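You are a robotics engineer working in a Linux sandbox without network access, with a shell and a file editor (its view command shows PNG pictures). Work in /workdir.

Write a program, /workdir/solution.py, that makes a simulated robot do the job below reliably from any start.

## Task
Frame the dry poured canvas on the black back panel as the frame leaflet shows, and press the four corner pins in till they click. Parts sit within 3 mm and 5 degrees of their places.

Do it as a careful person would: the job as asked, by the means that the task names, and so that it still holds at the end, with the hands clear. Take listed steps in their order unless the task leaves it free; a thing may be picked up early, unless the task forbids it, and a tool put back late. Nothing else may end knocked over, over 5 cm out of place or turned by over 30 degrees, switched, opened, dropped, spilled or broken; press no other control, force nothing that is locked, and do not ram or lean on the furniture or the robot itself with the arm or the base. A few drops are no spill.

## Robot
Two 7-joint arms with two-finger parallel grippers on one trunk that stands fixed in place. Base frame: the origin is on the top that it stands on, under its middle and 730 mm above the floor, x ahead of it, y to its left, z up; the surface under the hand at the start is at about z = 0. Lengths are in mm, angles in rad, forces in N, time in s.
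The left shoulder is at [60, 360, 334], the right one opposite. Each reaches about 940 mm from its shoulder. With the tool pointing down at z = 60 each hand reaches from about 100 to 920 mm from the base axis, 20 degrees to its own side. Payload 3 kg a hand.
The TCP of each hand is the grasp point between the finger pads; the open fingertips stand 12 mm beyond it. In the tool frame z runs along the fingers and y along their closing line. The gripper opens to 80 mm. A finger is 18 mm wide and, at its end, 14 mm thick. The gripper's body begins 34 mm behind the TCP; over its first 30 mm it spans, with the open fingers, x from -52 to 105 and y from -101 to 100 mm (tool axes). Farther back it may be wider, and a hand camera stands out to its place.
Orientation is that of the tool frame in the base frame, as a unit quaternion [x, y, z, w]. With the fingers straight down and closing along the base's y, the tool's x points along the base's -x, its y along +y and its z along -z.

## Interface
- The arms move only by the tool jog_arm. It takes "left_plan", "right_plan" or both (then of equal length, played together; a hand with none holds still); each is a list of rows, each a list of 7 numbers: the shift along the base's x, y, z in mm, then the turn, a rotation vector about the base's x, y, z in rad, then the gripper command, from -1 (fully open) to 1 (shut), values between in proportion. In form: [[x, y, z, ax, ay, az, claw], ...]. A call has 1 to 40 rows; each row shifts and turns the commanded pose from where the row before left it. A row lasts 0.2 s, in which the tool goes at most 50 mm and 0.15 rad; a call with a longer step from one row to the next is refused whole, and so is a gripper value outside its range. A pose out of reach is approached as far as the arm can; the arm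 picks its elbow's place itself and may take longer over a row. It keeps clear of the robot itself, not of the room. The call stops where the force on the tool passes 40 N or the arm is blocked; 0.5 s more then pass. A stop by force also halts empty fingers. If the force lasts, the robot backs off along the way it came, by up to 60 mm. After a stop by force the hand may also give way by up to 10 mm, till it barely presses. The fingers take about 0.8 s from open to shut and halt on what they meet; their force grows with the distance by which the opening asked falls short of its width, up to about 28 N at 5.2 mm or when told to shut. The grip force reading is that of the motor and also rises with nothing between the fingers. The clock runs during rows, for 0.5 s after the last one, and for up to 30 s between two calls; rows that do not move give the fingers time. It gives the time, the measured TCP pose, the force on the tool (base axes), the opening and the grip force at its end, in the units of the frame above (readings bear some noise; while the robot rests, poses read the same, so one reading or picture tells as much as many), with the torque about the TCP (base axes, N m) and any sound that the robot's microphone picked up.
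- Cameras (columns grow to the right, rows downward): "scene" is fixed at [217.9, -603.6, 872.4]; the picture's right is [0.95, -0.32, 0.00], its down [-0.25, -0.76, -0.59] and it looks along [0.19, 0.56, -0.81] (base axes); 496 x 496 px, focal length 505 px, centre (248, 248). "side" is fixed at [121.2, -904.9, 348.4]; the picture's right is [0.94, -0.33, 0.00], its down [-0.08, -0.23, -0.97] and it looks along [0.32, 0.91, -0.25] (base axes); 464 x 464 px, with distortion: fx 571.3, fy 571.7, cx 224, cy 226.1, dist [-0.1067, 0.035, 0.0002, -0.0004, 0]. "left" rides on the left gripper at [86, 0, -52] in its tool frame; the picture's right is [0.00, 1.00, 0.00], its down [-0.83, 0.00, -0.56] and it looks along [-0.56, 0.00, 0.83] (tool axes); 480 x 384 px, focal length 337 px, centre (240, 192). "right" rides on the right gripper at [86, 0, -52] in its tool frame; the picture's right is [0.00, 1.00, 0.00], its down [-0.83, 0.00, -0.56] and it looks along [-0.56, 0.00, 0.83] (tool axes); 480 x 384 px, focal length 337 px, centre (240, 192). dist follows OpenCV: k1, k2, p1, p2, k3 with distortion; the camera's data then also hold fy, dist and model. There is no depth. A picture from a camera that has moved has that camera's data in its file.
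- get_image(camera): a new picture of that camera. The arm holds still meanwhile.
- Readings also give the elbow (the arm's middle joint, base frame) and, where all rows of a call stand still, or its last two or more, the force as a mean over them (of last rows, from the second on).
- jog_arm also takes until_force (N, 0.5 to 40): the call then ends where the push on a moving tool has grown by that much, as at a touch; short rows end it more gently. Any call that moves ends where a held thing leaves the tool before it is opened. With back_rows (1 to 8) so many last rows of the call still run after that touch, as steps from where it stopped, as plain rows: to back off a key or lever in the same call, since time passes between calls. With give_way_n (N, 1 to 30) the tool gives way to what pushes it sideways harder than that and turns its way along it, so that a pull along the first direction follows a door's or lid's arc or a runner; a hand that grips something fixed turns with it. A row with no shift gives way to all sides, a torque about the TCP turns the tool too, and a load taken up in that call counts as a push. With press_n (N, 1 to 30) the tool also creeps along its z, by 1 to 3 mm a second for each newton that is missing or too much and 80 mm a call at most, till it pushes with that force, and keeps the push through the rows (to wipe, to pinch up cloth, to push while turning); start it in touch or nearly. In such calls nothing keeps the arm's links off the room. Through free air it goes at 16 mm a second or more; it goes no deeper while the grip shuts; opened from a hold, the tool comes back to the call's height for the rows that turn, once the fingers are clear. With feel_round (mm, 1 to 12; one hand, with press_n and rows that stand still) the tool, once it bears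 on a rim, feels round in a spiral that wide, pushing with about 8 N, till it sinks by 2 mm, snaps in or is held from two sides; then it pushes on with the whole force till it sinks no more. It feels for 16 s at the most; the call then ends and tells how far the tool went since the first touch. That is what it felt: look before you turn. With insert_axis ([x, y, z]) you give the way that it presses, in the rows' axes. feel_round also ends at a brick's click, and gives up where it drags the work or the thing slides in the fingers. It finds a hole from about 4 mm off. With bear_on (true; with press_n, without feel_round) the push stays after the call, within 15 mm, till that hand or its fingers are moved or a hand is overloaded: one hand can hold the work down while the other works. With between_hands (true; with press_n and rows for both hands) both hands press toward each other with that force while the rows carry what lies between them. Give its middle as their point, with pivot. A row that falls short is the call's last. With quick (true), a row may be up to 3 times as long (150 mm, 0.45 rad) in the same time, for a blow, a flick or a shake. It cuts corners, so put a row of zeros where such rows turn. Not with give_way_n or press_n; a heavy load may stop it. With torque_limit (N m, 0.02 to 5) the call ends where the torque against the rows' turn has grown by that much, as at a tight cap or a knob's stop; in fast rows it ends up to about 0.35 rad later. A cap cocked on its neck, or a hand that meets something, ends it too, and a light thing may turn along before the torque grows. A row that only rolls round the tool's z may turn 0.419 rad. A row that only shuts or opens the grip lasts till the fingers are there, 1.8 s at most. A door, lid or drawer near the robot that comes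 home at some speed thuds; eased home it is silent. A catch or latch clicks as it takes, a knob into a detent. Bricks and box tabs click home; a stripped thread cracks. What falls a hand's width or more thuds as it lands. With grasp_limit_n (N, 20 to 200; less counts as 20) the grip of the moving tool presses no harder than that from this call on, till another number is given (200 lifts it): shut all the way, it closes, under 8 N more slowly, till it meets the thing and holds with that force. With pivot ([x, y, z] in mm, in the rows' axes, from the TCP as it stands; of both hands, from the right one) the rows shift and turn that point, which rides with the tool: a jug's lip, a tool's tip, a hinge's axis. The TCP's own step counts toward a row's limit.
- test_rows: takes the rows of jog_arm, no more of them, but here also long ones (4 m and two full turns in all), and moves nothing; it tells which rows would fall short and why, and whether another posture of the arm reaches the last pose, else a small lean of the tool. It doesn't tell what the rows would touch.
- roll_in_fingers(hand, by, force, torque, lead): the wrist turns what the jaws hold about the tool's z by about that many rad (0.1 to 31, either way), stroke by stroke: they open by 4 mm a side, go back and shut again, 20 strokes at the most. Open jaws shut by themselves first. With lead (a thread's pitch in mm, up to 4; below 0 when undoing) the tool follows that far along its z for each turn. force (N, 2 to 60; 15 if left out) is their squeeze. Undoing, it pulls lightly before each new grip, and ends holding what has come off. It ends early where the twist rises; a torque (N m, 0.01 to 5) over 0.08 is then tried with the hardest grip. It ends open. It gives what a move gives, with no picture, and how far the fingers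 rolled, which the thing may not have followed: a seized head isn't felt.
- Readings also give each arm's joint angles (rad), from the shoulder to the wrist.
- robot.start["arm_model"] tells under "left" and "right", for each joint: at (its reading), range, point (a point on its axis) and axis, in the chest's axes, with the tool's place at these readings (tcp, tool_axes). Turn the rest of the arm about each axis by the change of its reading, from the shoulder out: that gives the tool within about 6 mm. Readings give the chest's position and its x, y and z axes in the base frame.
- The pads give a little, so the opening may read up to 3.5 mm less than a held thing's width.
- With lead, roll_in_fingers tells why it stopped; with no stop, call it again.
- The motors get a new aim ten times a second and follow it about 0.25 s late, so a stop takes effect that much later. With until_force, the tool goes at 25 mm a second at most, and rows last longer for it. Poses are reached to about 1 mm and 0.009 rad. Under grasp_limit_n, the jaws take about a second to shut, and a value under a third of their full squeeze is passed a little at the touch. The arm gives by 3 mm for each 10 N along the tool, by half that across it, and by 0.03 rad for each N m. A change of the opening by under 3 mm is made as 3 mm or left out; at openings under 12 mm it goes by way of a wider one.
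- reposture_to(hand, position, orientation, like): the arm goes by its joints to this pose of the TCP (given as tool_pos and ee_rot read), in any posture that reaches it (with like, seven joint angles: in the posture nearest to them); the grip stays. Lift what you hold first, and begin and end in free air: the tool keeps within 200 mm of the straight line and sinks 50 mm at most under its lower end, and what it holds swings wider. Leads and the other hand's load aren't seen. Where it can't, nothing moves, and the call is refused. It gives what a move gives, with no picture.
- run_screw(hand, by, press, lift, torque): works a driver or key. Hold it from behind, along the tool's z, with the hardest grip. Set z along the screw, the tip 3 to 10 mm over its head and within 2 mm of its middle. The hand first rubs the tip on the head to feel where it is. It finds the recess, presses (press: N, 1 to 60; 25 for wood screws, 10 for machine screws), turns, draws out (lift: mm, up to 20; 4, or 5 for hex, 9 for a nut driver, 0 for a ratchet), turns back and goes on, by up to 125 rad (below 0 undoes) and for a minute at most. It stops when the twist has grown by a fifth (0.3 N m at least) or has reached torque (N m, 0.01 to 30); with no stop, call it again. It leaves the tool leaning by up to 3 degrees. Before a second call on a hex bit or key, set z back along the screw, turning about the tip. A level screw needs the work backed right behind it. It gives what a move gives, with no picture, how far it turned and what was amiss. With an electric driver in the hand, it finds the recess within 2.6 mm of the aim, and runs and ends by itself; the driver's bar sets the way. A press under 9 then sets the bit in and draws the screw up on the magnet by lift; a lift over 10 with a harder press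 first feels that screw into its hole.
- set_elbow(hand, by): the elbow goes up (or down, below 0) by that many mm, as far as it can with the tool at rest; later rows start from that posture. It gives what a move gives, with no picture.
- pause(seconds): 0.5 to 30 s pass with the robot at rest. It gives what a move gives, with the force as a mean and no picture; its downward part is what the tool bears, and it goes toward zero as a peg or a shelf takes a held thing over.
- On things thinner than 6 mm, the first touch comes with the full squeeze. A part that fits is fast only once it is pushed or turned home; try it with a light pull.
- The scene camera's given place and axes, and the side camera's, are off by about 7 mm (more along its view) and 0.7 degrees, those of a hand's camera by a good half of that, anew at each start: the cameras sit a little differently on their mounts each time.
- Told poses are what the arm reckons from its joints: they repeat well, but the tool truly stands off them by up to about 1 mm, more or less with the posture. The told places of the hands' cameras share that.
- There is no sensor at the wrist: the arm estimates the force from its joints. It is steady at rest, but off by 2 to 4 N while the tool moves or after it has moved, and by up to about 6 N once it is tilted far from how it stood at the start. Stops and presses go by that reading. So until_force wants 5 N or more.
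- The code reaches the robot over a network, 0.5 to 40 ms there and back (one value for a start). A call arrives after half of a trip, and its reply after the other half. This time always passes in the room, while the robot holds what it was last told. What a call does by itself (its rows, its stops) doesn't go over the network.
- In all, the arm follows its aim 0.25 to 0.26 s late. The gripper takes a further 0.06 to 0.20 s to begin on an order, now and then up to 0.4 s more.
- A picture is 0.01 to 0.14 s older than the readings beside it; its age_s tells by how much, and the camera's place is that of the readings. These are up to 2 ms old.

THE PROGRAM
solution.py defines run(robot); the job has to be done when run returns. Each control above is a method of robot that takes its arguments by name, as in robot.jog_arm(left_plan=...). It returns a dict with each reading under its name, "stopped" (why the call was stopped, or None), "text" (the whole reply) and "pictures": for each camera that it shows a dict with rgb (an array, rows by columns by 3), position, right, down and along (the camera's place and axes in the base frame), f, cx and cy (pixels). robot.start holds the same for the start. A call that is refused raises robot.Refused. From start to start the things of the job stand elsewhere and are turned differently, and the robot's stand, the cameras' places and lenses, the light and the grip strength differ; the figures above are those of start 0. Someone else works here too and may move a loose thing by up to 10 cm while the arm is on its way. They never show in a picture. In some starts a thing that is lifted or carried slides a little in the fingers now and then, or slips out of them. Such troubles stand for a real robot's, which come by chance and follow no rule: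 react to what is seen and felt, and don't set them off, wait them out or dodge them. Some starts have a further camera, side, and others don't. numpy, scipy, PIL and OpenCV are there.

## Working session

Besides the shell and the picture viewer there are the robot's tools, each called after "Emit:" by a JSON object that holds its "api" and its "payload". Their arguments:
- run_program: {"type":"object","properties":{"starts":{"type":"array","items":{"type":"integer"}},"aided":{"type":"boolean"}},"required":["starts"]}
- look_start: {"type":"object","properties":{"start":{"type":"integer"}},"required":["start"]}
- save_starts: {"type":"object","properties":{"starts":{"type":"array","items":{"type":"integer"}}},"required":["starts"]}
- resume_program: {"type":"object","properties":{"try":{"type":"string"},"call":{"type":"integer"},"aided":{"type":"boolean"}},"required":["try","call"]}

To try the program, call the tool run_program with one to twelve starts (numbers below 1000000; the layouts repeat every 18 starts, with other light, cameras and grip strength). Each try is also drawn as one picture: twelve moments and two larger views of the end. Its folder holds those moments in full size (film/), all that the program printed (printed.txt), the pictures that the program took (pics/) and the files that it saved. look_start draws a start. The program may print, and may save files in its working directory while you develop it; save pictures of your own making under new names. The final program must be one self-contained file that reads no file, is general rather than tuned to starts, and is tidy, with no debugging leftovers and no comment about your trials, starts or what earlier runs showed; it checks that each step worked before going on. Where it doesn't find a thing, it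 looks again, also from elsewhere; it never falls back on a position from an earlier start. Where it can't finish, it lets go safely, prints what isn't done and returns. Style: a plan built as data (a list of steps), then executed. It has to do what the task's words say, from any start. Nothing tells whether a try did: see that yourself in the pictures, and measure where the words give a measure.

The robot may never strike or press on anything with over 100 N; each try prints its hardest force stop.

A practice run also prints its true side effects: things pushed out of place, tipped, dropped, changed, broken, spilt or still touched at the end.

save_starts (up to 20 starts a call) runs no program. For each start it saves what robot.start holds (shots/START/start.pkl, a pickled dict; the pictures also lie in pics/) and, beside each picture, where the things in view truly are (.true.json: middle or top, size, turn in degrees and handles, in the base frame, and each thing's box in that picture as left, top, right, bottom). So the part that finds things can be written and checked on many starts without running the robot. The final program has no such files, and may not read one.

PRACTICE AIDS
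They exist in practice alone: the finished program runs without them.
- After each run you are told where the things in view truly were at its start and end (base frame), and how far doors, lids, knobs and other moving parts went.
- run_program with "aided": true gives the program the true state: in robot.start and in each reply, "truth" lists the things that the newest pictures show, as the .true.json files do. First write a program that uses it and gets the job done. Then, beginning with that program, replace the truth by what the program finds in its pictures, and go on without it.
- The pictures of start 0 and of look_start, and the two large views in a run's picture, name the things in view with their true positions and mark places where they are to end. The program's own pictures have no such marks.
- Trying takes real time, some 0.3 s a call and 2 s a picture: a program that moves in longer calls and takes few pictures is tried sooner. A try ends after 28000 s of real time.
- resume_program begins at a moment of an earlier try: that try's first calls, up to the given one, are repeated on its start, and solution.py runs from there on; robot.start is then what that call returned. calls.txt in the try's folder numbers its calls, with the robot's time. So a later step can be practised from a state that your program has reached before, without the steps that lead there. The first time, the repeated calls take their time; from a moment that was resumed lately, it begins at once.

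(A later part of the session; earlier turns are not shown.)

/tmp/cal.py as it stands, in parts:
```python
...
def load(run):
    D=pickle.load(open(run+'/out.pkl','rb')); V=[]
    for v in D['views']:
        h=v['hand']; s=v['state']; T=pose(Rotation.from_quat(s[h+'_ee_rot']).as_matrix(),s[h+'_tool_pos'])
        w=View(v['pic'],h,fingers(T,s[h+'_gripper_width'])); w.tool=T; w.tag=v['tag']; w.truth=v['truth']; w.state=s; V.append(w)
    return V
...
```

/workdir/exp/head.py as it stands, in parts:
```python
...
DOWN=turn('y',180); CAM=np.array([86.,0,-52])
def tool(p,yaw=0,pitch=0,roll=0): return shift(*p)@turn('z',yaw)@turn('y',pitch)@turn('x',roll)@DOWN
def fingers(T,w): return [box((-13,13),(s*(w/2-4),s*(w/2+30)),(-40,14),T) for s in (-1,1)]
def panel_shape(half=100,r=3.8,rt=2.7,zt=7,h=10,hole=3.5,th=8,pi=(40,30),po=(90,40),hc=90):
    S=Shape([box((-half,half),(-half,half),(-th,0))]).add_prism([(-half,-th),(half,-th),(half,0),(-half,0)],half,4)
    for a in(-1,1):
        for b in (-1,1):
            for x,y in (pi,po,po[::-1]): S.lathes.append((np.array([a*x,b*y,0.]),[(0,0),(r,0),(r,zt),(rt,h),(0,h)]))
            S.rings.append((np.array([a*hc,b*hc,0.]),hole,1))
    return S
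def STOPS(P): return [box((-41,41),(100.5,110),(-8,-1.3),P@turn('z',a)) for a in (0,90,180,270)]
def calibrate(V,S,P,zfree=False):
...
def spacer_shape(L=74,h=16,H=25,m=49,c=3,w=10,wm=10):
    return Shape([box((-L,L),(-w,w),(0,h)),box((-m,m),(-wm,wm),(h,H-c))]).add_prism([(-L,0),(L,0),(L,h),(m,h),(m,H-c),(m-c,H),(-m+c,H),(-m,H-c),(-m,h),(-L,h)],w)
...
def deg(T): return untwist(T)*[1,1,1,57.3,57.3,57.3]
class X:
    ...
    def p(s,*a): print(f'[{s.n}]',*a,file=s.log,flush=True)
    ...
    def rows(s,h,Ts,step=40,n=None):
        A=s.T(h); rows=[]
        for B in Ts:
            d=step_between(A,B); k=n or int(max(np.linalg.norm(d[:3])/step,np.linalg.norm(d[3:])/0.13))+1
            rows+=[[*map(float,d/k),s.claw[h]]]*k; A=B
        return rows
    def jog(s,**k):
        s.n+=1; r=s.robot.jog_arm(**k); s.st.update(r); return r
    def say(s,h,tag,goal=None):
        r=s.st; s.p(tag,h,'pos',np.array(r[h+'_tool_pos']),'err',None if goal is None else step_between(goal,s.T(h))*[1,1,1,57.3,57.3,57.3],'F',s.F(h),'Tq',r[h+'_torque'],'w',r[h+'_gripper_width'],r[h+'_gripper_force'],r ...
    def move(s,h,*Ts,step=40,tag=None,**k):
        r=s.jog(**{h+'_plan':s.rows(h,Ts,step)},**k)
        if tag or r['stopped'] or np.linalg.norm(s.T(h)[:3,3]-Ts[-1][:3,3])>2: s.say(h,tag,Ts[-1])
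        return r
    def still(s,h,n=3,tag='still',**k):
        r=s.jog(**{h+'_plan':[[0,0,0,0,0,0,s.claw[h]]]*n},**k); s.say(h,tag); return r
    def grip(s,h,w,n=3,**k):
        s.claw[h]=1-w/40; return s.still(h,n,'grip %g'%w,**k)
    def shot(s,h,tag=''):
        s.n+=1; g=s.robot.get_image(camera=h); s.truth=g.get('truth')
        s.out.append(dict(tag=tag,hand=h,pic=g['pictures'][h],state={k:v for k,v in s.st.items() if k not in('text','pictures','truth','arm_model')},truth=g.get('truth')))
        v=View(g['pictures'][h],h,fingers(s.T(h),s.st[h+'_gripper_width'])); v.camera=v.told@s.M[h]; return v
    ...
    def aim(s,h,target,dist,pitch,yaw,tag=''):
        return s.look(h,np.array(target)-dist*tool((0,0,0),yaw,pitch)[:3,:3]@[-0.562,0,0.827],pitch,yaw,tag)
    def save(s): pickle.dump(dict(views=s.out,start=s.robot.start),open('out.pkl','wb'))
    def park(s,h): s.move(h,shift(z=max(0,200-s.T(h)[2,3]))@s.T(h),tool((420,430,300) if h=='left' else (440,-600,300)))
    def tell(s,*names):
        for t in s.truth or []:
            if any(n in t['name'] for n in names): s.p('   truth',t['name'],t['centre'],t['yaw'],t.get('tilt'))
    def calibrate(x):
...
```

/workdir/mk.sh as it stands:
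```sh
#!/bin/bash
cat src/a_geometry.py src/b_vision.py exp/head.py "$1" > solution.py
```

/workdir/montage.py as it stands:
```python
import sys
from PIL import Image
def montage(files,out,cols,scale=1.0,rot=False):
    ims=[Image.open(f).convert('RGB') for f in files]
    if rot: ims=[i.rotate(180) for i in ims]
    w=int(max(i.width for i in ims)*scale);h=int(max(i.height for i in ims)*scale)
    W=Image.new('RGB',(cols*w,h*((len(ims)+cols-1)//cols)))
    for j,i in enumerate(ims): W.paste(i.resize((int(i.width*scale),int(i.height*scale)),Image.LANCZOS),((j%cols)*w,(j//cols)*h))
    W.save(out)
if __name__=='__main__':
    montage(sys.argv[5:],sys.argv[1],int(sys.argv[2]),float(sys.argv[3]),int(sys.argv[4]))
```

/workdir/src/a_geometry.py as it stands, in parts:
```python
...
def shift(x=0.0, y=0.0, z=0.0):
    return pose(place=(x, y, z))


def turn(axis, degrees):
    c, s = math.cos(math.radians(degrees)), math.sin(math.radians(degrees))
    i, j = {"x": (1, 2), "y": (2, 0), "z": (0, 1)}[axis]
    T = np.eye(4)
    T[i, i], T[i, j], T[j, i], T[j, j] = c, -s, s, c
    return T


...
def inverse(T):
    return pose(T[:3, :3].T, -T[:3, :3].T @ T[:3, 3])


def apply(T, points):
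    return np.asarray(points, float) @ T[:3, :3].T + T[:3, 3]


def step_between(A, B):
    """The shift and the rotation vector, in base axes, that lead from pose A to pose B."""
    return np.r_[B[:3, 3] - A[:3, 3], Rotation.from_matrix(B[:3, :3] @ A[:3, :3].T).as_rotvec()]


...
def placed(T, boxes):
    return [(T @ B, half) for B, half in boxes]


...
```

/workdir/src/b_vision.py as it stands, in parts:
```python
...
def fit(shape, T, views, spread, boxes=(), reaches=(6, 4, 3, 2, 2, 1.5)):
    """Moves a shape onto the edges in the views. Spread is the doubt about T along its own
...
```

```bash
cd /workdir && d=$(ls -d runs/*/ | tail -1); cat $d/log.txt | cut -c1-230; python3 montage.py v/a.png 4 1 1 $(ls $d/pics/*.png | tail -13 | head -12)
```

```text
[23] panel [352.16  47.51  20.    -0.    -0.     0.03] [0.43 0.29 0.4  0.38 0.43 0.31 0.37 0.38]
[23] {'left': [-0.993179, -2.416773, -1.25882, 0.003238, -0.007445, 0.003359], 'right': [0.645094, 1.00865, -7.410704, -0.005217, -0.001372, 0.002746]} [352.159543, 47.505299, 20.002881, -0.0, -3e-06, 0.000539]
[33] spacer [ -60.54 -279.23   -8.77    0.03   -0.    -90.01] 0.6899766899766899
[34] above left pos [ 291.3 -231.7   74.6] err [-0.46  0.06 -0.63  0.23 -0.06  0.06] F [ 0.3  0.1 -0.9] Tq [0.06, -0.03, -0.09] w 40.0 0.1 None []
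[35] at left pos [ 291.7 -231.7   35.8] err [-0.06  0.06  0.57 -0.26  0.1   0.14] F [-1.  -0.3 -0.9] Tq [0.09, -0.3, 0.03] w 40.0 0.1 None []
[36] grip 0 left pos [ 291.7 -231.7   36. ] err None F [-1.1 -0.4 -0.8] Tq [0.08, -0.26, -0.02] w 19.1 39.7 None []
[37] lifted left pos [ 291.7 -231.3  105.7] err [ 0.   0.4 -0.3  0.   0.   0. ] F [-0.8 -0.2 -2.2] Tq [0.0, -0.31, -0.14] w 19.1 40.1 None []
[38] held [   0.05    0.1    24.77    0.22 -179.75    0.16] [  -0.05    0.01   25.13   -0.78 -179.9     0.07] 0.5982905982905983
[39] over left pos [392.3  47.4  61. ] err [ 0.14 -0.22 -0.13  0.19 -0.29 -0.02] F [-0.3  0.1 -0.3] Tq [-0.07, 0.0, 0.04] w 19.1 40.4 None []
[40] over2 left pos [392.5  47.7  59. ] err [ 0.34  0.08 -0.13 -0.22  0.28 -0.02] F [ 0.1  0.3 -0.9] Tq [-0.07, -0.08, 0.08] w 19.1 40.3 None []
[41] over3 left pos [392.4  47.6  59. ] err [ 0.24 -0.02 -0.13  0.11 -0.21 -0.02] F [-0.1  0.1 -0.6] Tq [0.07, -0.08, 0.04] w 19.1 39.9 None []
[42] still left pos [392.5  47.7  58.9] err None F [ 0.   0.1 -0.6] Tq [0.08, -0.07, 0.03] w 19.1 40.1 None []
[43] seen [ 0.32 -0.32 12.81  0.3  -0.18 -0.2 ] 0.6410256410256411
[44] down left pos [392.3  47.7  52.6] err [ 0.14  0.08  9.47  0.19 -0.29  0.06] F [-0.8  0.1  0.4] Tq [0.05, -0.15, 0.1] w 19.1 40.3 stopped in row 6 (left hand): the force on the tool changed by as much as was asked; the command
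[45] still left pos [392.3  47.6  52.6] err None F [-0.8  0.1  0.3] Tq [0.04, -0.14, 0.1] w 19.1 39.7 None []
[46] still left pos [392.3  47.6  52.6] err None F [-0.7  0.   0.2] Tq [0.03, -0.12, 0.11] w 19.1 40.0 None []
[47]    truth canvas spacer [392.0, 47.0, 41.0] -91.0 0
[47]    truth canvas spacer [238.0, -232.0, 25.0] -90.0 0
[48] grip 40 left pos [392.3  47.7  52.5] err None F [0.4 0.  0. ] Tq [-0.04, -0.14, 0.04] w 40.3 0.0 None []
[53] spacer [-115.34 -279.08   -8.99    0.04    0.    -89.95] 0.7908653846153846
[54] above left pos [ 237. -232.   75.] err [ 0.04 -0.35 -0.02  0.06  0.43  0.07] F [-0.5  1.  -0.1] Tq [-0.06, -0.06, 0.21] w 40.3 0.1 None []
[55] at left pos [ 236.7 -231.1   34.3] err [-0.26  0.55 -0.72 -0.03 -0.14 -0.09] F [-1.1  0.7 -0.5] Tq [-0.06, -0.2, 0.2] w 40.3 0.1 None []
[56] grip 0 left pos [ 236.7 -231.    34.4] err None F [-1.   0.6 -0.5] Tq [-0.06, -0.2, 0.2] w 0.0 29.1 None []
[57] lifted left pos [ 236.5 -231.   104.6] err [-0.2   0.    0.2  -0.08  0.08 -0.  ] F [-0.1  0.1 -0.4] Tq [-0.08, -0.19, -0.27] w 0.0 29.1 None []
[58] held [  -0.64    0.2    23.38   -0.14 -179.99   -0.22] [ -0.94  -0.02  23.61   0.28 179.8    0.03] 0.034482758620689655
[59] over left pos [312.5  47.7  59.6] err [ 0.33 -0.64 -0.01 -0.05 -0.14 -0.01] F [-0.1  1.6 -0.7] Tq [-0.1, 0.02, -0.01] w 0.0 28.7 None []
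[60] over2 left pos [312.7  48.8  57.5] err [ 0.53  0.46 -0.11 -0.05 -0.14 -0.01] F [ 0.3  1.2 -1. ] Tq [-0.06, -0.08, -0.03] w 0.0 29.4 None []
[61] over3 left pos [312.7  47.6  57.7] err [ 0.53 -0.74  0.09  0.11  0.35  0.07] F [-0.1  1.1 -1.5] Tq [0.0, -0.04, -0.12] w 0.0 29.4 None []
[62] still left pos [312.6  47.6  57.7] err None F [-0.1  1.1 -1.5] Tq [0.0, -0.05, -0.13] w 0.0 29.7 None []
[63] seen [ 0.59  0.51 13.81 -0.73 -0.12  0.25] 0.05128205128205128
[64] down left pos [312.1  48.7  42. ] err [-0.07  0.36  0.39  0.11  0.35  0.07] F [ 0.2  0.2 -0.9] Tq [0.0, -0.15, 0.17] w 0.0 29.1 None []
[65] still left pos [312.2  48.8  42.1] err None F [ 0.2  0.2 -0.8] Tq [0.0, -0.14, 0.17] w 0.0 29.1 None []
[66] still left pos [312.2  48.8  42.1] err None F [ 0.2  0.1 -0.9] Tq [0.01, -0.14, 0.16] w 0.0 28.8 None []
[67]    truth canvas spacer [392.0, 48.0, 34.0] -90.0 0
[67]    truth canvas spacer [293.0, -258.0, 25.0] -86.0 0
[68] grip 40 left pos [312.   48.8  42.1] err None F [ 0.2  0.1 -0.9] Tq [0.09, -0.14, 0.09] w 40.0 0.0 None []
[71]    truth canvas spacer [392.0, 48.0, 34.0] -90.0 0
[71]    truth canvas spacer [293.0, -258.0, 25.0] -86.0 0
```

View /workdir/v/a.png

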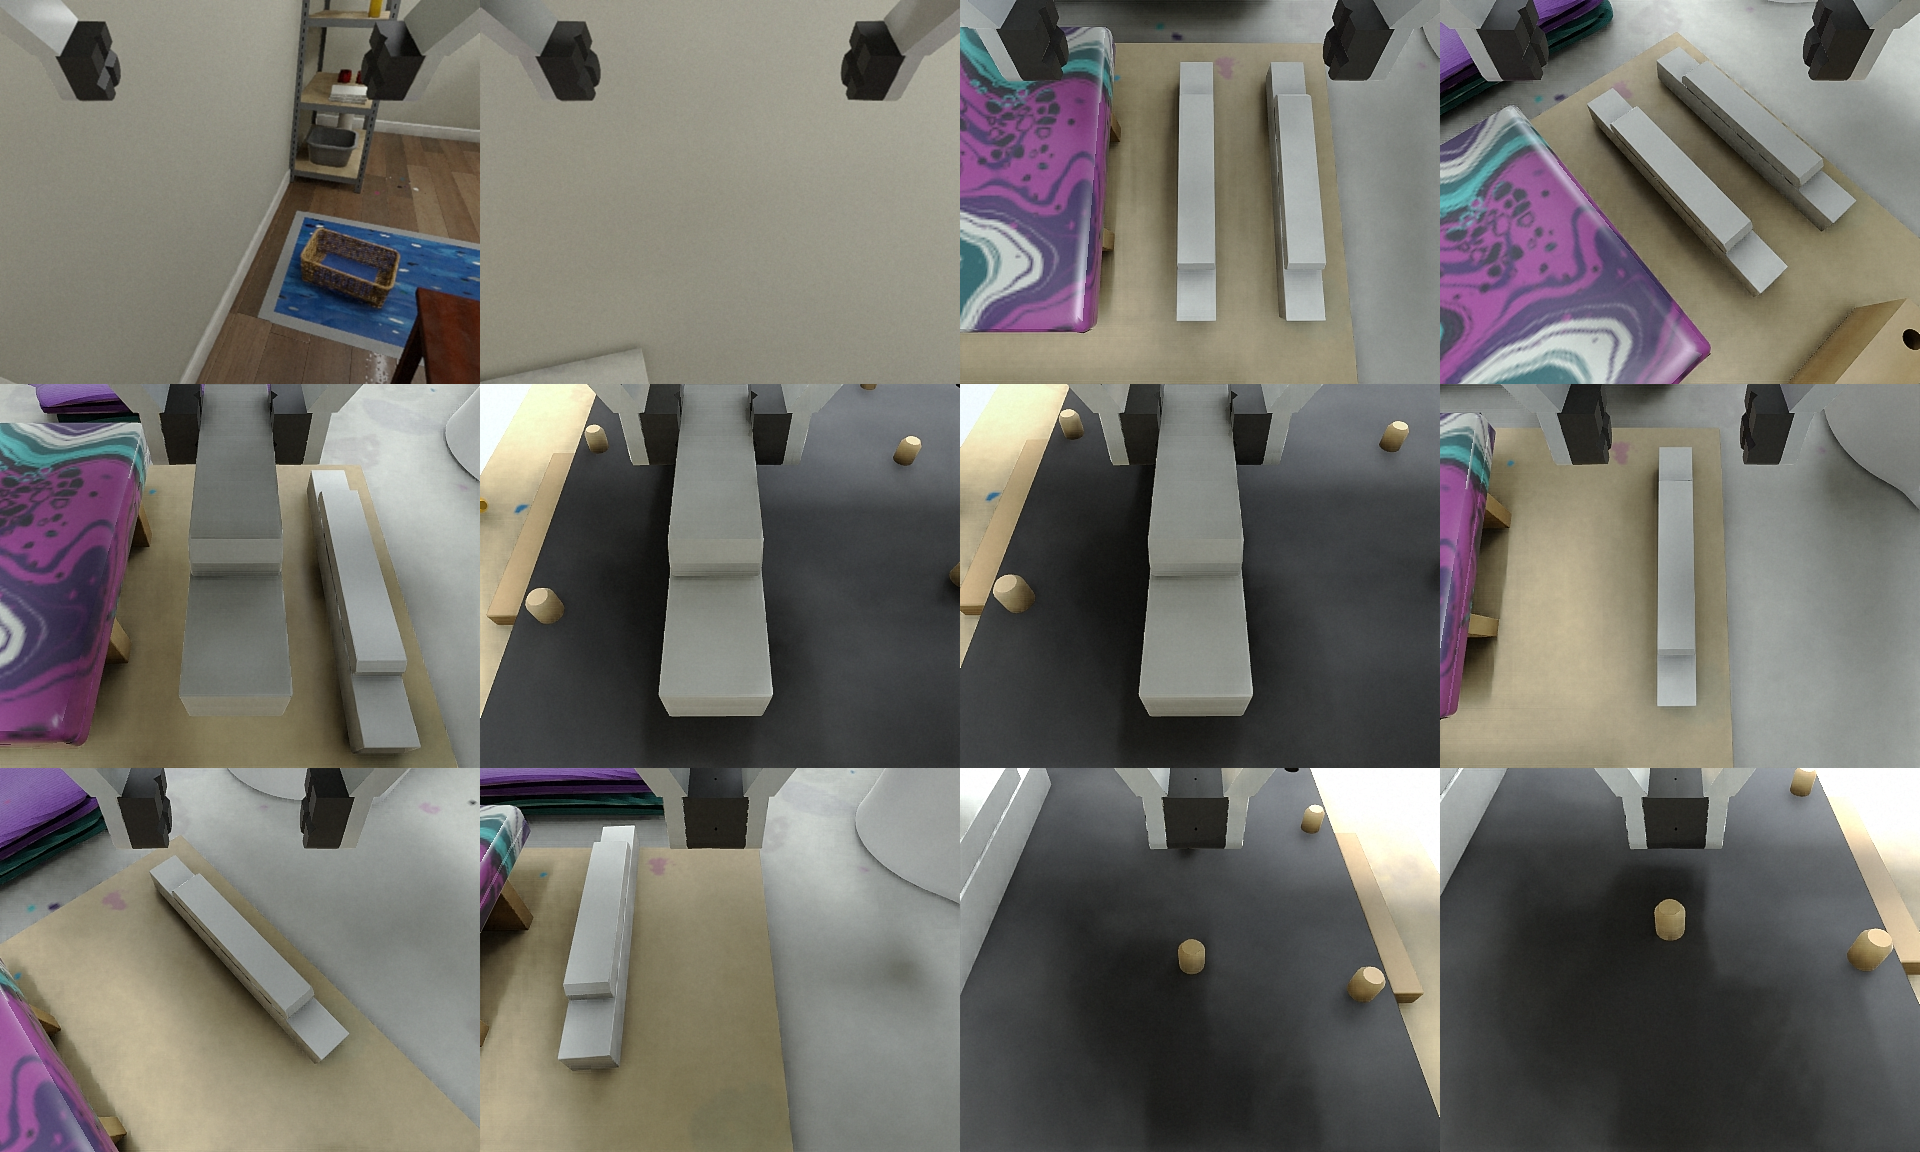

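```bash
cd /workdir && python3 - <<'E'
s=open('exp/head.py').read()
s=s.replace("P[2]=20","P[2]=21").replace("zt=7,h=10,hole=3.5,th=8","zt=6,h=9,hole=3.5,th=9").replace("(-8,-1.3)","(-9,-2.3)")
s+='''
    def where(x,name,near):
        c=[t for t in x.truth if name in t['name']]
        return min(c,key=lambda t:np.linalg.norm(np.array(t['centre'])-near))
    def bar(x,h,name,S,H,near,yaw,D,off=0,depth=13,force=15,open_to=40):
        P=x.P; T=shift(*near)
        x.aim(h,near,200,20,yaw,name)
        while True:
            t=x.where(name,T[:3,3]); a=(t['yaw']-yaw+90)%180-90+yaw
            T=shift(*t['centre'])@turn('z',a)@shift(z=-H/2)
            V=[x.aim(h,T[:3,3],200,20,a,name),x.aim(h,T[:3,3],200,10,a-30,name)]
            T,sh=fit(S,T,V,(3,3,.3,.1,.1,3)); x.p(name,deg(inverse(P)@T),sh)
            G=T@shift(off,0,H+12-depth)@DOWN
            x.claw[h]=1-open_to/40
            x.move(h,shift(z=40)@G,tag='above'); x.shot(h,'above')
            if x.where(name,T[:3,3])['centre']==t['centre']: break
        x.move(h,G,step=15,tag='at'); x.grip(h,0,5)
        held=inverse(x.T(h))@T
        x.move(h,shift(z=70)@x.T(h),step=20,tag='lifted')
        v=x.shot(h,'held'); T2,sh=fit(S,x.T(h)@held,[v],(2,1,1,2,1,1)); x.p('held',deg(held),deg(inverse(x.T(h))@T2),sh); held=inverse(x.T(h))@T2
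        goal=P@D@inverse(held)
        x.move(h,shift(z=70)@goal,shift(z=40 if H>30 else 16)@goal,tag='over')
        v=x.shot(h,'over'); T2,sh=fit(S,x.T(h)@held,[v],(2,1,1,2,1,1)); held=inverse(x.T(h))@T2
        P2,sh2=fit(panel_shape(),P,[v],(1,1,.3,.1,.1,.5),placed(T2,S.boxes)+STOPS(P)+x.boxes,reaches=(4,3,2,2)); x.p('panel',deg(inverse(P)@P2),sh2,'part',deg(inverse(P2@D)@T2),sh)
        goal=P2@D@inverse(held)
        x.move(h,shift(z=-4)@goal,step=2,until_force=force,tag='down'); x.still(h)
        v=x.shot(h,'down'); x.p(x.where(name,(P@D)[:3,3]))
        x.grip(h,28); x.move(h,shift(z=80)@x.T(h)); x.shot(h,'left'); x.p(x.where(name,(P@D)[:3,3])); x.boxes+=placed(P@D,S.boxes)
    def both(s,L,R,step=30,tag='both',**k):
        d=[step_between(s.T(h),T) for h,T in(('left',L),('right',R))]
        n=int(max(max(np.linalg.norm(e[:3])/step,np.linalg.norm(e[3:])/.13) for e in d))+1
        s.jog(left_plan=s.rows('left',[L],n=n),right_plan=s.rows('right',[R],n=n),**k); s.say('left',tag,L); s.say('right',tag,R)
    def carry(s,d,n,tag='carry',**k):
        r=s.jog(**{h+'_plan':[[*map(float,np.array(d)/n),0,0,0,s.claw[h]]]*n for h in('left','right')},**k); s.say('left',tag); s.say('right',tag); s.p(r['text'][:0],'gap',s.T('left')[:3,3]-s.T('right')[:3,3])
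'''
open('exp/head.py','w').write(s)
E
cat > exp/e3.py <<'E'
def run(robot):
    x=X(robot); x.boxes=[]; x.calibrate(); P=x.P; h='left'; S=spacer_shape()
    x.move(h,tool((350,100,250),-90))
    for ax in (1,0,3):
      for d in (3,-0.1,0.1,-0.3,0.3,-0.6,0.6,0.6,0.3,0.1,-1,1,-2,2):
        A=x.T(h); r=[0]*6+[-1]; r[ax]=d if ax<3 else d*0.005; x.jog(left_plan=[r]); x.p(ax,d,step_between(A,x.T(h))*[1,1,1,200,200,200])
    x.bar(h,'spacer',S,25,apply(P,(-60,-280,0)),-90,shift(40,0,0)@turn('z',-90))
    x.bar(h,'spacer',S,25,apply(P,(-115,-280,0)),-90,shift(-40,0,0)@turn('z',-90))
    C=apply(P,(60,-280,0)); x.claw={'left':-1,'right':-1}
    L,R=tool((C[0],C[1]+75+9+6,56),-90),tool((C[0],C[1]-75-9-6,56),90)
    x.both(shift(z=100)@L,shift(z=100)@R); x.shot('left'); x.shot('right'); x.tell('canvas')
    x.both(L,R,15); x.shot('left'); x.shot('right')
    x.carry((0,0,0),10,'squeeze',between_hands=True,press_n=10); x.p(x.st['text']); x.carry((0,0,0),3,'rest'); x.shot('left'); x.tell('poured')
    x.carry((0,0,40),5,'lift',between_hands=True,press_n=10); x.shot('left'); x.shot('right'); x.tell('poured')
    x.carry((-60,280,0),14,'carry',between_hands=True,press_n=10); x.shot('left'); x.shot('right'); x.tell('poured')
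    x.carry((0,0,-30),5,'lower',between_hands=True,press_n=10); x.shot('left'); x.shot('right'); x.tell('poured')
    x.carry((0,0,-16),10,'lower',between_hands=True,press_n=10); x.shot('left'); x.shot('right'); x.tell('poured')
    x.both(shift(y=8)@x.T('left'),shift(y=-8)@x.T('right'),4); x.both(shift(z=100)@x.T('left'),shift(z=100)@x.T('right')); x.shot('left'); x.tell('poured')
    x.park('right'); x.park('left')
    x.save()
E
./mk.sh exp/e3.py
```

```text
(no output)
```

Emit:
{"api": "run_program", "payload": {"starts": [14], "aided": true}}

```text
start 14: the program ran to its end; ended at 146 s after 132 calls; force stops 0; side effects: pressed on wallx- with the arm or base; picture: runs/011_start14/film.png
truly, at the start (base frame, mm): canvas spacer middle [293.0, -232.0, 25.0], turned -90.0 degrees; canvas spacer middle [238.0, -232.0, 25.0], turned -90.0 degrees; dry poured canvas middle [413.0, -232.0, 51.0], turned -90.0 degrees; lower frame rail middle [353.0, 213.0, 29.0], turned 0.0 degrees; upper frame rail middle [353.0, 271.0, 29.0], turned 0.0 degrees; lower frame rail middle [353.0, 329.0, 29.0], turned 0.0 degrees; upper frame rail middle [335.0, 393.0, 29.0], turned -170.0 degrees; corner pin middle [504.0, 83.0, 12.0], turned 0.0 degrees; corner pin middle [498.0, 35.0, 15.0], turned 53.0 degrees; frame leaflet middle [651.0, 20.0, 133.0], turned -90.0 degrees; framing board middle [353.0, 48.0, 28.0], turned -90.0 degrees; back panel middle [353.0, 48.0, 21.0], turned -90.0 degrees; yellow paint shirt middle [369.0, 571.0, 36.0], its own corners (two of the hem, then the upper outer ends) [[373.0, 492.0, 5.0], [365.0, 564.0, 5.0], [467.0, 620.0, 5.0], [292.0, 516.0, 5.0]], the middle of its top edge [392.0, 655.0, 9.0], 20%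 lying open; laundry tray middle [378.0, 568.0, 25.0], turned 0.0 degrees
truly, at the end (base frame, mm): canvas spacer middle [391.0, 47.0, 34.0], turned -90.0 degrees; canvas spacer middle [313.0, 47.0, 34.0], turned -90.0 degrees; dry poured canvas middle [397.0, -177.0, 55.0], turned -94.0 degrees; lower frame rail middle [353.0, 213.0, 29.0], turned 0.0 degrees; upper frame rail middle [353.0, 271.0, 29.0], turned 0.0 degrees; lower frame rail middle [353.0, 329.0, 29.0], turned 0.0 degrees; upper frame rail middle [335.0, 393.0, 29.0], turned -170.0 degrees; corner pin middle [330.0, -76.0, 17.0], turned -51.0 degrees; corner pin middle [504.0, 83.0, 12.0], turned 0.0 degrees; corner pin middle [288.0, -78.0, 17.0], turned 10.0 degrees; corner pin middle [498.0, 36.0, 15.0], turned 54.0 degrees; back panel middle [352.0, 48.0, 21.0], turned -90.0 degrees; framing board middle [353.0, 48.0, 28.0], turned -90.0 degrees; folded purple paint shirt middle [339.0, -457.0, 31.0], turned -89.0 degrees; folded teal paint shirt middle [338.0, -465.0, 10.0], turned -91.0 degrees; frame leaflet middle [651.0, 20.0, 133.0], turned -90.0 degrees
```

```bash
cd /workdir && d=$(ls -d runs/*/ | tail -1); cat $d/log.txt | cut -c1-210 | grep -v "above\|lifted\|\] at \|^left_\|^right_"; python3 montage.py v/a.png 4 1 1 $(ls $d/pics/*.png | tail -12 | head -12)
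```

```text
[23] panel [352.24  47.95  20.87   0.     0.     0.27] [0.44 0.41 0.48 0.59 0.45 0.41 0.39 0.46]
[23] {'left': [-0.688608, -1.92962, -1.738991, 0.004788, -0.006183, -7.2e-05], 'right': [0.486193, 1.735717, -8.058233, -0.002005, -4.9e-05, -0.002551]} [352.243383, 47.949397, 20.874631, 1e-06, 0.0, 0.004651]
[25] 1 3 [-0.1   3.5  -0.2  -0.85 -0.28  0.85]
[26] 1 -0.1 [ 0.2   0.    0.   -0.    0.57 -0.  ]
[27] 1 0.1 [0.  0.1 0.  0.  0.  0. ]
[28] 1 -0.3 [0. 0. 0. 0. 0. 0.]
[29] 1 0.3 [0. 0. 0. 0. 0. 0.]
[30] 1 -0.6 [-0.3 -1.3 -0.1  0.   0.   0. ]
[31] 1 0.6 [ 0.2  1.2 -0.1  0.   0.   0. ]
[32] 1 0.6 [ 0.1 -0.1  0.   0.   0.   0. ]
[33] 1 0.3 [0.2 1.  0.  0.  0.  0. ]
[34] 1 0.1 [0.  0.  0.1 0.  0.  0. ]
[35] 1 -1 [-0.5 -1.2 -0.1  0.   0.   0. ]
[36] 1 1 [0.4 1.1 0.1 0.  0.  0. ]
[37] 1 -2 [-0.3  -1.9   0.1   0.   -0.57  0.  ]
[38] 1 2 [ 0.5   2.   -0.4  -0.    0.57 -0.  ]
[39] 0 3 [3.2 0.1 0.1 0.  0.  0. ]
[40] 0 -0.1 [-0.2  0.   0.   0.   0.   0. ]
[41] 0 0.1 [ 0.  -0.1  0.   0.   0.   0. ]
[42] 0 -0.3 [0. 0. 0. 0. 0. 0.]
[43] 0 0.3 [ 0.   0.1 -0.1  0.   0.   0. ]
[44] 0 -0.6 [-0.9 -0.6  0.7  0.   0.   0. ]
[45] 0 0.6 [ 0.1  0.8 -0.2  0.   0.   0. ]
[46] 0 0.6 [ 1.2 -0.3  0.1  0.   0.   0. ]
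[47] 0 0.3 [-0.1  0.   0.   0.   0.   0. ]
[48] 0 0.1 [0. 0. 0. 0. 0. 0.]
[49] 0 -1 [0. 0. 0. 0. 0. 0.]
[50] 0 1 [0. 0. 0. 0. 0. 0.]
[51] 0 -2 [-1.9 -0.6 -0.3  0.   0.   0. ]
[52] 0 2 [2.4 0.4 0.2 0.  0.  0. ]
[53] 3 3 [ 0.   -0.1   0.1   2.83 -1.13 -1.42]
[54] 3 -0.1 [-0.1 -0.1  0.   0.   0.   0. ]
[55] 3 0.1 [0. 0. 0. 0. 0. 0.]
[56] 3 -0.3 [0. 0. 0. 0. 0. 0.]
[57] 3 0.3 [0. 0. 0. 0. 0. 0.]
[58] 3 -0.6 [0. 0. 0. 0. 0. 0.]
[59] 3 0.6 [0. 0. 0. 0. 0. 0.]
[60] 3 0.6 [0. 0. 0. 0. 0. 0.]
[61] 3 0.3 [0. 0. 0. 0. 0. 0.]
[62] 3 0.1 [0. 0. 0. 0. 0. 0.]
[63] 3 -1 [0. 0. 0. 0. 0. 0.]
[64] 3 1 [0. 0. 0. 0. 0. 0.]
[65] 3 -2 [0. 0. 0. 0. 0. 0.]
[66] 3 2 [0. 0. 0. 0. 0. 0.]
[72] spacer [ -61.46 -279.24   -9.45    0.04    0.01  -89.97] 0.7593457943925234
[76] grip 0 left pos [ 292.4 -232.3   35.1] err None F [-0.3  0.2 -0.2] Tq [-0.01, -0.1, 0.05] w 19.1 40.1 None []
[78] held [   0.73   -0.38   23.67    0.03 -179.98   -0.23] [  0.46  -0.78  23.37   0.79 179.9    2.14] 0.6581196581196581
[79] over left pos [392.3  48.1  60.4] err [-0.16  0.47  0.14  0.06  0.07 -0.17] F [-1.4  0.3 -2.1] Tq [0.01, -0.24, 0.02] w 19.1 39.7 None []
[80] panel [ 0.09 -0.57 -0.47  0.03  0.07  0.12] 0.8504672897196262 part [-1.26 -0.4  16.49 -0.21  0.3  -0.34] 0.6495726495726496
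[81] down left pos [392.1  46.8  44.2] err [-0.51 -0.17  4.28 -0.12 -0.03  0.22] F [-0.2  0.   1.3] Tq [0.08, -0.08, 0.01] w 19.1 39.6 stopped in row 11 (left hand): the force on the tool changed by as much as 
[82] still left pos [392.1  46.9  44.2] err None F [-0.1  0.5 -0.6] Tq [-0.02, -0.14, 0.0] w 19.1 40.1 None []
[83] {'name': 'canvas spacer', 'centre': [393.0, 47.0, 34.0], 'size': [148.0, 20.0, 25.0], 'yaw': -90.0, 'tilt': 1, 'foot_top_z': [21.0, 46.0]}
[84] grip 28 left pos [392.1  46.9  44.1] err None F [-0.2  0.4 -0.3] Tq [-0.01, -0.16, -0.02] w 28.1 0.1 None []
[86] {'name': 'canvas spacer', 'centre': [393.0, 47.0, 34.0], 'size': [148.0, 20.0, 25.0], 'yaw': -90.0, 'tilt': 0, 'foot_top_z': [21.0, 46.0]}
[92] spacer [-116.38 -279.21   -9.24   -0.01    0.01  -90.27] 0.7044334975369458
[96] grip 0 left pos [ 237.9 -232.4   35.3] err None F [-0.1 -0.6 -1. ] Tq [0.04, -0.06, 0.16] w 19.1 39.9 None []
[98] held [   0.59   -0.67   23.67   -0.52 -180.01    0.23] [  0.4   -0.96  23.45   0.09 179.88  -0.47] 0.6837606837606838
[99] over left pos [313.7  46.9  60.8] err [ 0.37 -0.42  0.48  0.03 -0.14 -0.05] F [-0.2 -0.8 -1.2] Tq [0.13, -0.11, 0.04] w 19.1 40.1 None []
[100] panel [-0.04 -0.85  0.14 -0.01  0.02 -0.7 ] 0.8481012658227848 part [-0.12  0.48 14.88 -0.2   0.46  1.08] 0.6752136752136753
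[101] down left pos [312.9  46.8  44.1] err [-0.21 -0.17  2.18  0.13  0.03  0.18] F [ 0.  -0.3  4.7] Tq [0.18, 0.02, 0.09] w 19.1 40.3 None []
[102] still left pos [312.9  46.8  44.1] err None F [-0.1  0.   4.9] Tq [0.21, 0.03, 0.1] w 19.1 39.9 None []
[103] {'name': 'canvas spacer', 'centre': [313.0, 47.0, 34.0], 'size': [148.0, 20.0, 25.0], 'yaw': -90.0, 'tilt': 0, 'foot_top_z': [21.0, 46.0]}
[104] grip 28 left pos [313.   46.9  44. ] err None F [-0.6 -0.6 -0.6] Tq [0.1, -0.02, 0.01] w 28.1 0.0 None []
[105] None left pos [311.7  47.2 122.2] err [-1.3   0.3  -1.8  -0.33 -0.16  0.08] F [-0.9 -0.3 -1.6] Tq [0.1, -0.33, -0.25] w 28.1 0.0 None []
[106] {'name': 'canvas spacer', 'centre': [313.0, 47.0, 34.0], 'size': [148.0, 20.0, 25.0], 'yaw': -90.0, 'tilt': 0, 'foot_top_z': [21.0, 46.0]}
[107] both left pos [ 413.8 -141.1  155.5] err [ 0.26  0.67 -0.5   0.24  0.08 -0.32] F [-0.6  0.9 -1.9] Tq [-0.12, -0.06, -0.23] w 79.9 0.0 None []
[107] both right pos [ 413.5 -322.   156.3] err [-0.04 -0.23  0.3  -0.   -0.16  0.08] F [1.5 0.8 2.5] Tq [0.02, 0.02, 0.05] w 79.9 0.0 None []
[109]    truth canvas spacer [391.0, 47.0, 34.0] -90.0 0
[109]    truth canvas spacer [313.0, 47.0, 34.0] -90.0 0
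[109]    truth dry poured canvas [413.0, -232.0, 51.0] -90.0 0
[110] both left pos [ 414.5 -142.4   55.6] err [ 0.96 -0.63 -0.4  -0.08 -0.08  0.32] F [-0.3  1.  -0.7] Tq [-0.11, -0.19, 0.08] w 79.9 0.0 None []
[110] both right pos [ 413.5 -322.2   55.9] err [-0.04 -0.43 -0.1  -0.    0.   -0.16] F [1.3 0.1 2. ] Tq [0.14, 0.0, 0.05] w 79.9 0.1 None []
[113] squeeze left pos [ 415.  -148.1   55.7] err None F [-1.3 10.3  1.7] Tq [-0.1, -0.1, -0.27] w 79.9 0.2 None []
[113] squeeze right pos [ 413.6 -316.    55.9] err None F [  3.  -10.7   2.4] Tq [-0.03, 0.13, -0.02] w 79.9 0.0 None []
[113]  gap [  1.4 167.9  -0.2]
[113] t: 125.2
left joints allow a turn about the tool's z of: [3.665, -2.618]
right joints allow a turn about the tool's z of: [1.396, -3.142]
chest position: [0.0, -0.1, 333.9]
chest axes: [[1.0, 0.0, 0.0], [0.0, 1.0, 0.0], [0.0, 0.0, 1.0]]
[114] rest left pos [ 415.  -148.1   55.7] err None F [-1.4 10.5  1.8] Tq [-0.09, -0.08, -0.27] w 79.9 0.1 None []
[114] rest right pos [ 413.6 -315.9   55.9] err None F [  2.9 -10.6   2.3] Tq [-0.04, 0.12, -0.03] w 79.9 0.1 None []
[114]  gap [  1.4 167.8  -0.2]
[115]    truth dry poured canvas [413.0, -232.0, 51.0] -90.0 0
[116] lift left pos [ 414.7 -148.2   94.3] err None F [-0.1  8.  -0.7] Tq [0.01, -0.01, -0.44] w 79.9 0.1 None []
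[116] lift right pos [ 413.3 -315.8   95. ] err None F [ 1.1 -7.4 -1.1] Tq [-0.03, -0.03, 0.1] w 79.9 0.1 None []
[116]  gap [  1.4 167.6  -0.7]
[118]    truth dry poured canvas [413.0, -232.0, 89.0] -90.0 0
[119] carry left pos [353.6 116.   96.4] err None F [-0.8  0.3 -1.7] Tq [0.1, -0.17, -0.03] w 79.9 0.1 None []
[119] carry right pos [352.7 -20.   95.9] err None F [ 2.3 -0.7  0.9] Tq [0.29, 0.15, 0.05] w 79.9 0.0 None []
[119]  gap [  0.9 136.    0.5]
[121]    truth dry poured canvas [397.0, -177.0, 55.0] -94.0 9
[122] lower left pos [353.4 104.4  66.4] err None F [ 0.1 -0.3 -1.2] Tq [0.19, 0.05, 0.13] w 79.9 0.0 None []
[122] lower right pos [352.8  -9.1  66. ] err None F [0.2 1.  1.2] Tq [0.0, -0.09, -0.11] w 79.9 0.1 None []
[122]  gap [  0.6 113.5   0.4]
[124]    truth dry poured canvas [397.0, -177.0, 55.0] -94.0 9
[125] lower left pos [354.2  99.1  57.9] err None F [-1.9 12.5 24.7] Tq [-0.46, 0.14, 0.06] w 79.9 0.0 None []
[125] lower right pos [353.6  -4.   58.1] err None F [ -5.1 -11.5  23.6] Tq [0.44, 0.13, 0.18] w 79.9 0.3 None []
[125]  gap [  0.6 103.1  -0.2]
[127]    truth dry poured canvas [397.0, -177.0, 55.0] -94.0 9
[128] both left pos [354.2  99.3  57.8] err [ 0.   -7.8  -0.1  -0.49 -0.    0.  ] F [  1.2 -16.2  18.2] Tq [-0.35, 0.14, 0.19] w 79.9 0.1 None []
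[128] both right pos [353.6  -4.1  58.1] err [0.   7.9  0.   0.16 0.   0.  ] F [-3.4  9.7 17.6] Tq [0.32, 0.25, -0.02] w 79.9 0.0 None []
[129] both left pos [353.9 106.5 150.9] err [-0.3   7.2  -6.9   1.22 -0.24  0.  ] F [-0.4  0.3 -1.5] Tq [0.02, -0.1, -0.29] w 79.9 0.1 None []
[129] both right pos [353.2 -10.7 150. ] err [-0.4  -6.6  -8.1  -0.81  0.   -0.16] F [3.3 0.2 0.5] Tq [0.03, 0.13, 0.04] w 79.9 0.1 None []
[130]    truth dry poured canvas [397.0, -177.0, 55.0] -94.0 9
[132] None left pos [373.1 199.7 230.6] err [ -46.9  -230.3   -69.4    -0.24   -0.24  -63.5 ] F [ 0.9 -0.6 -1.2] Tq [0.04, 0.09, -0.13] w 79.9 0.0 stopped in row 8 (left hand): the arm was blocked (forearm on s
```

View /workdir/v/a.png

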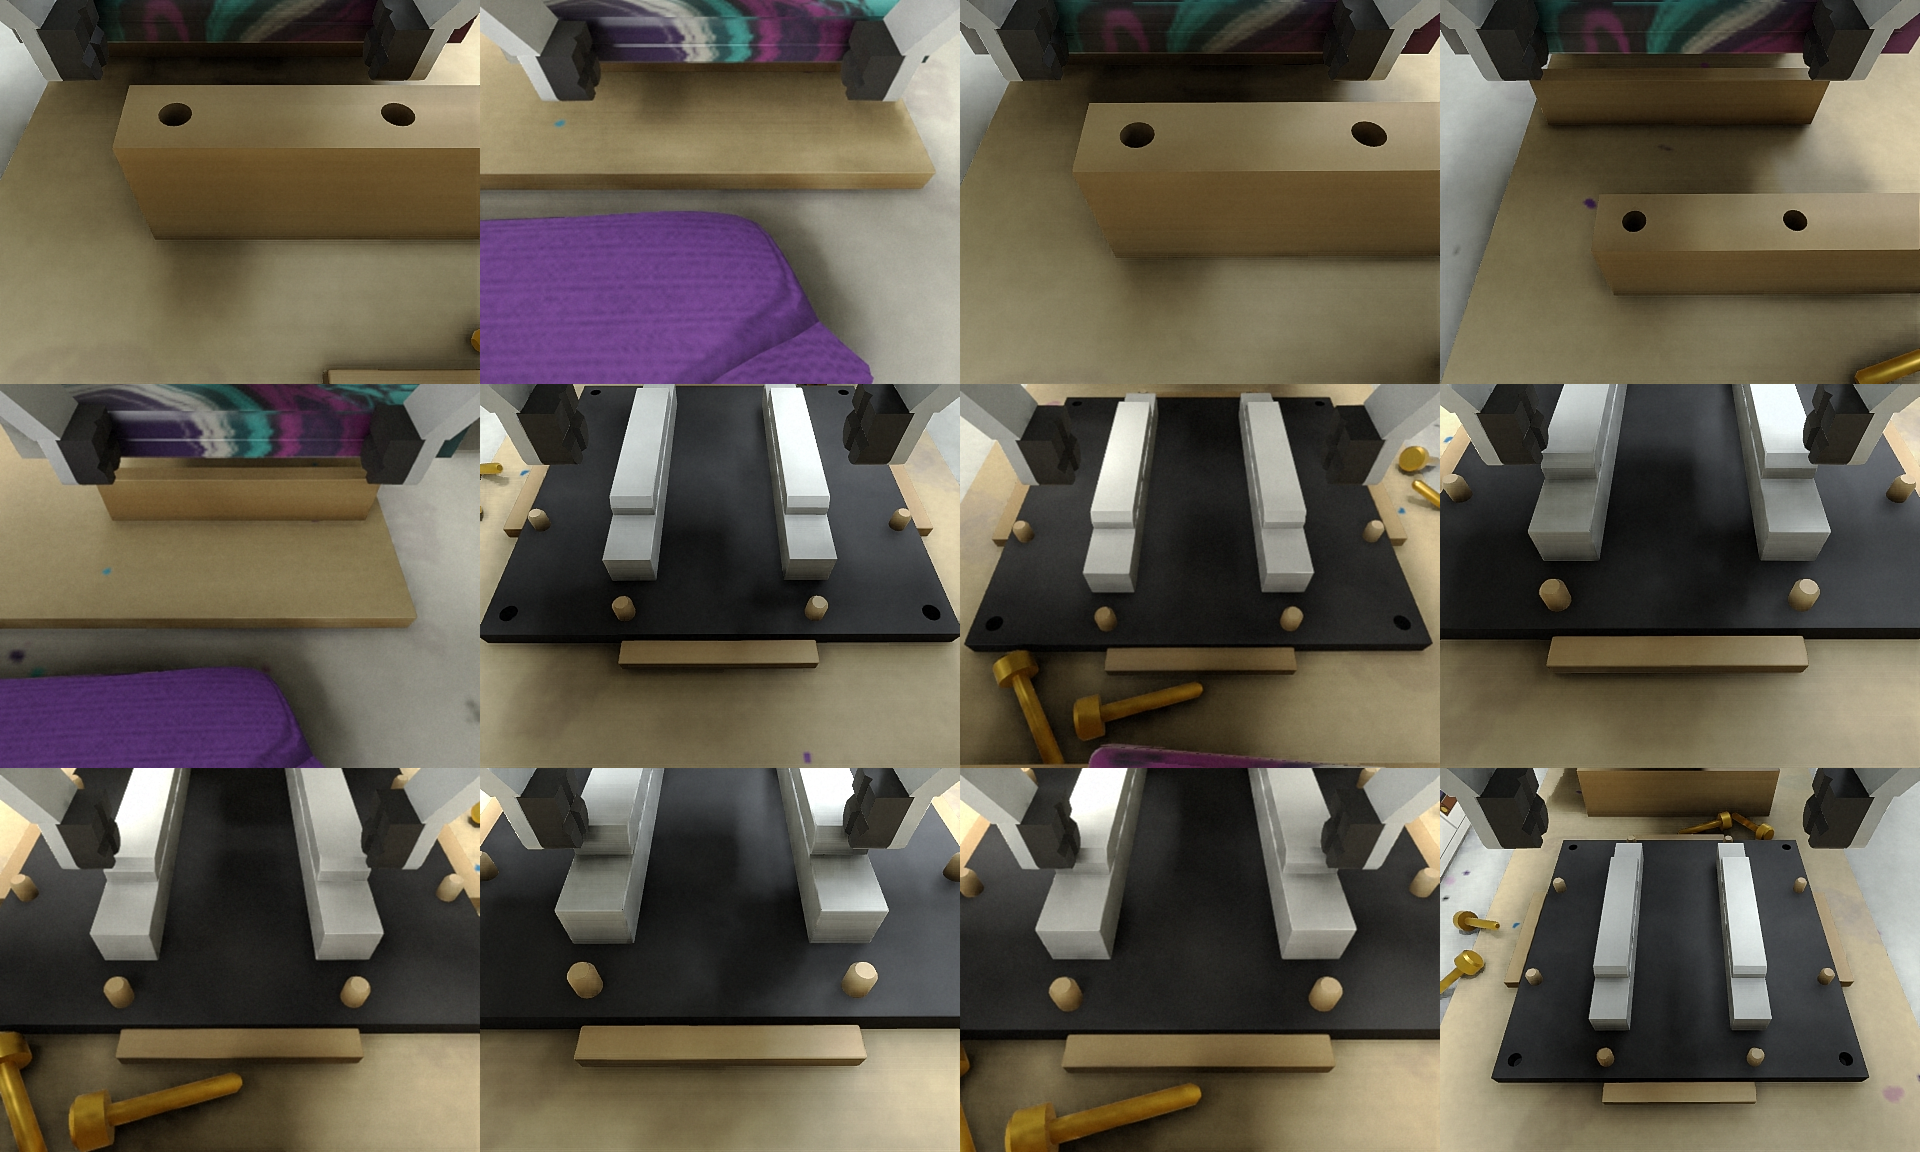

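```bash
cd /workdir && python3 -c "
import pickle,numpy as np
np.set_printoptions(precision=2,suppress=True,linewidth=200)
D=pickle.load(open('runs/011_start14/out.pkl','rb'))
for v in D['views'][5::2]:
    h=v['hand'];s=v['state'];print(v['tag'],h,s[h+'_tool_pos'],s[h+'_joint angles'],s[h+'_elbow'])
"; tail -1 runs/011_start14/log.txt | cut -c180-
cat > exp/e4.py <<'E'
def run(robot):
    x=X(robot); x.claw={'left':-1,'right':-1}
    x.carry((0,0,0),10,'squeeze',between_hands=True,press_n=15)
    x.carry((0,0,40),5,'lift')
    for k in range(4): x.carry((-15,70,0),6,'carry')
    x.shot('left'); x.tell('poured')
    x.carry((0,0,-30),5,'lower'); x.shot('left'); x.shot('right'); x.tell('poured')
    x.carry((0,0,-18),10,'lower',until_force=8); x.shot('left'); x.shot('right'); x.tell('poured')
    x.both(shift(y=8)@x.T('left'),shift(y=-8)@x.T('right'),4); x.both(shift(z=100)@x.T('left'),shift(z=100)@x.T('right')); x.shot('left'); x.tell('poured')
    for h in ('left','right'):
        x.p(x.st[h+'_joint angles'],x.st[h+'_elbow']); r=robot.set_elbow(hand=h,by=300); x.st.update(r); x.say(h,'elbow'); x.p(x.st[h+'_joint angles'],x.st[h+'_elbow'],r['t'])
    x.save()
E
./mk.sh exp/e4.py
```

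```text
cal left [355.1, 50.4, 174.8] [0.271, -0.068, 0.466, 2.606, 0.628, 0.682, 1.101] [100.0, 310.2, 653.8]
cal left [394.1, 47.8, 170.4] [0.222, 0.267, 0.412, 2.18, 0.26, 1.216, 0.485] [205.1, 293.0, 618.8]
spacer left [293.5, -246.7, 136.3] [0.859, 0.812, 0.51, 1.426, -0.468, 1.374, -0.093] [211.9, 123.2, 499.1]
spacer left [295.2, -226.7, 128.5] [0.691, 0.667, 0.606, 1.766, -0.592, 1.012, -0.513] [222.0, 165.0, 540.0]
held left [292.2, -232.1, 105.5] [0.67, 0.663, 0.567, 1.859, -0.503, 0.763, -0.052] [228.1, 170.1, 540.1]
down left [392.1, 46.9, 44.2] [0.253, 0.407, 0.401, 2.498, -0.609, 0.293, -0.358] [240.0, 280.0, 594.1]
spacer left [237.8, -247.6, 137.0] [0.49, 1.215, 1.267, 1.459, -1.075, 1.672, 0.267] [292.0, 146.9, 421.1]
spacer left [242.1, -226.3, 128.7] [0.279, 1.196, 1.335, 1.777, -1.262, 1.45, -0.129] [327.1, 200.0, 432.0]
held left [237.5, -231.9, 104.8] [0.199, 1.246, 1.314, 1.859, -1.314, 1.243, 0.396] [343.9, 220.7, 415.2]
down left [312.9, 46.8, 44.1] [-0.642, 1.148, 1.262, 2.55, -1.573, 1.049, 0.258] [345.9, 476.0, 440.9]
 left [413.8, -141.1, 155.5] [-0.157, 1.164, 1.384, 1.88, -1.223, 1.286, 0.056] [364.9, 325.9, 445.0]
 left [414.5, -142.4, 55.6] [-0.091, 1.274, 1.22, 1.852, -1.365, 1.161, 0.099] [376.0, 311.0, 398.9]
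 left [415.0, -148.1, 55.7] [-0.07, 1.276, 1.216, 1.829, -1.356, 1.168, 0.089] [375.0, 304.9, 398.2]
 right [413.3, -315.8, 95.0] [0.298, 0.007, -0.173, 2.861, -0.003, 0.276, -1.442] [144.1, -349.0, 648.9]
 right [352.7, -20.0, 95.9] [0.689, 0.194, 0.157, 2.567, -0.084, 0.387, -0.648] [160.0, -259.9, 628.0]
 right [352.8, -9.1, 66.0] [0.717, 0.3, 0.136, 2.527, -0.129, 0.321, -0.6] [182.0, -239.0, 612.0]
 right [353.6, -4.0, 58.1] [0.714, 0.332, 0.141, 2.513, -0.131, 0.297, -0.599] [189.0, -233.0, 606.1]
e arm was blocked (forearm on something outside); the commanded pose is now the measured one []
```

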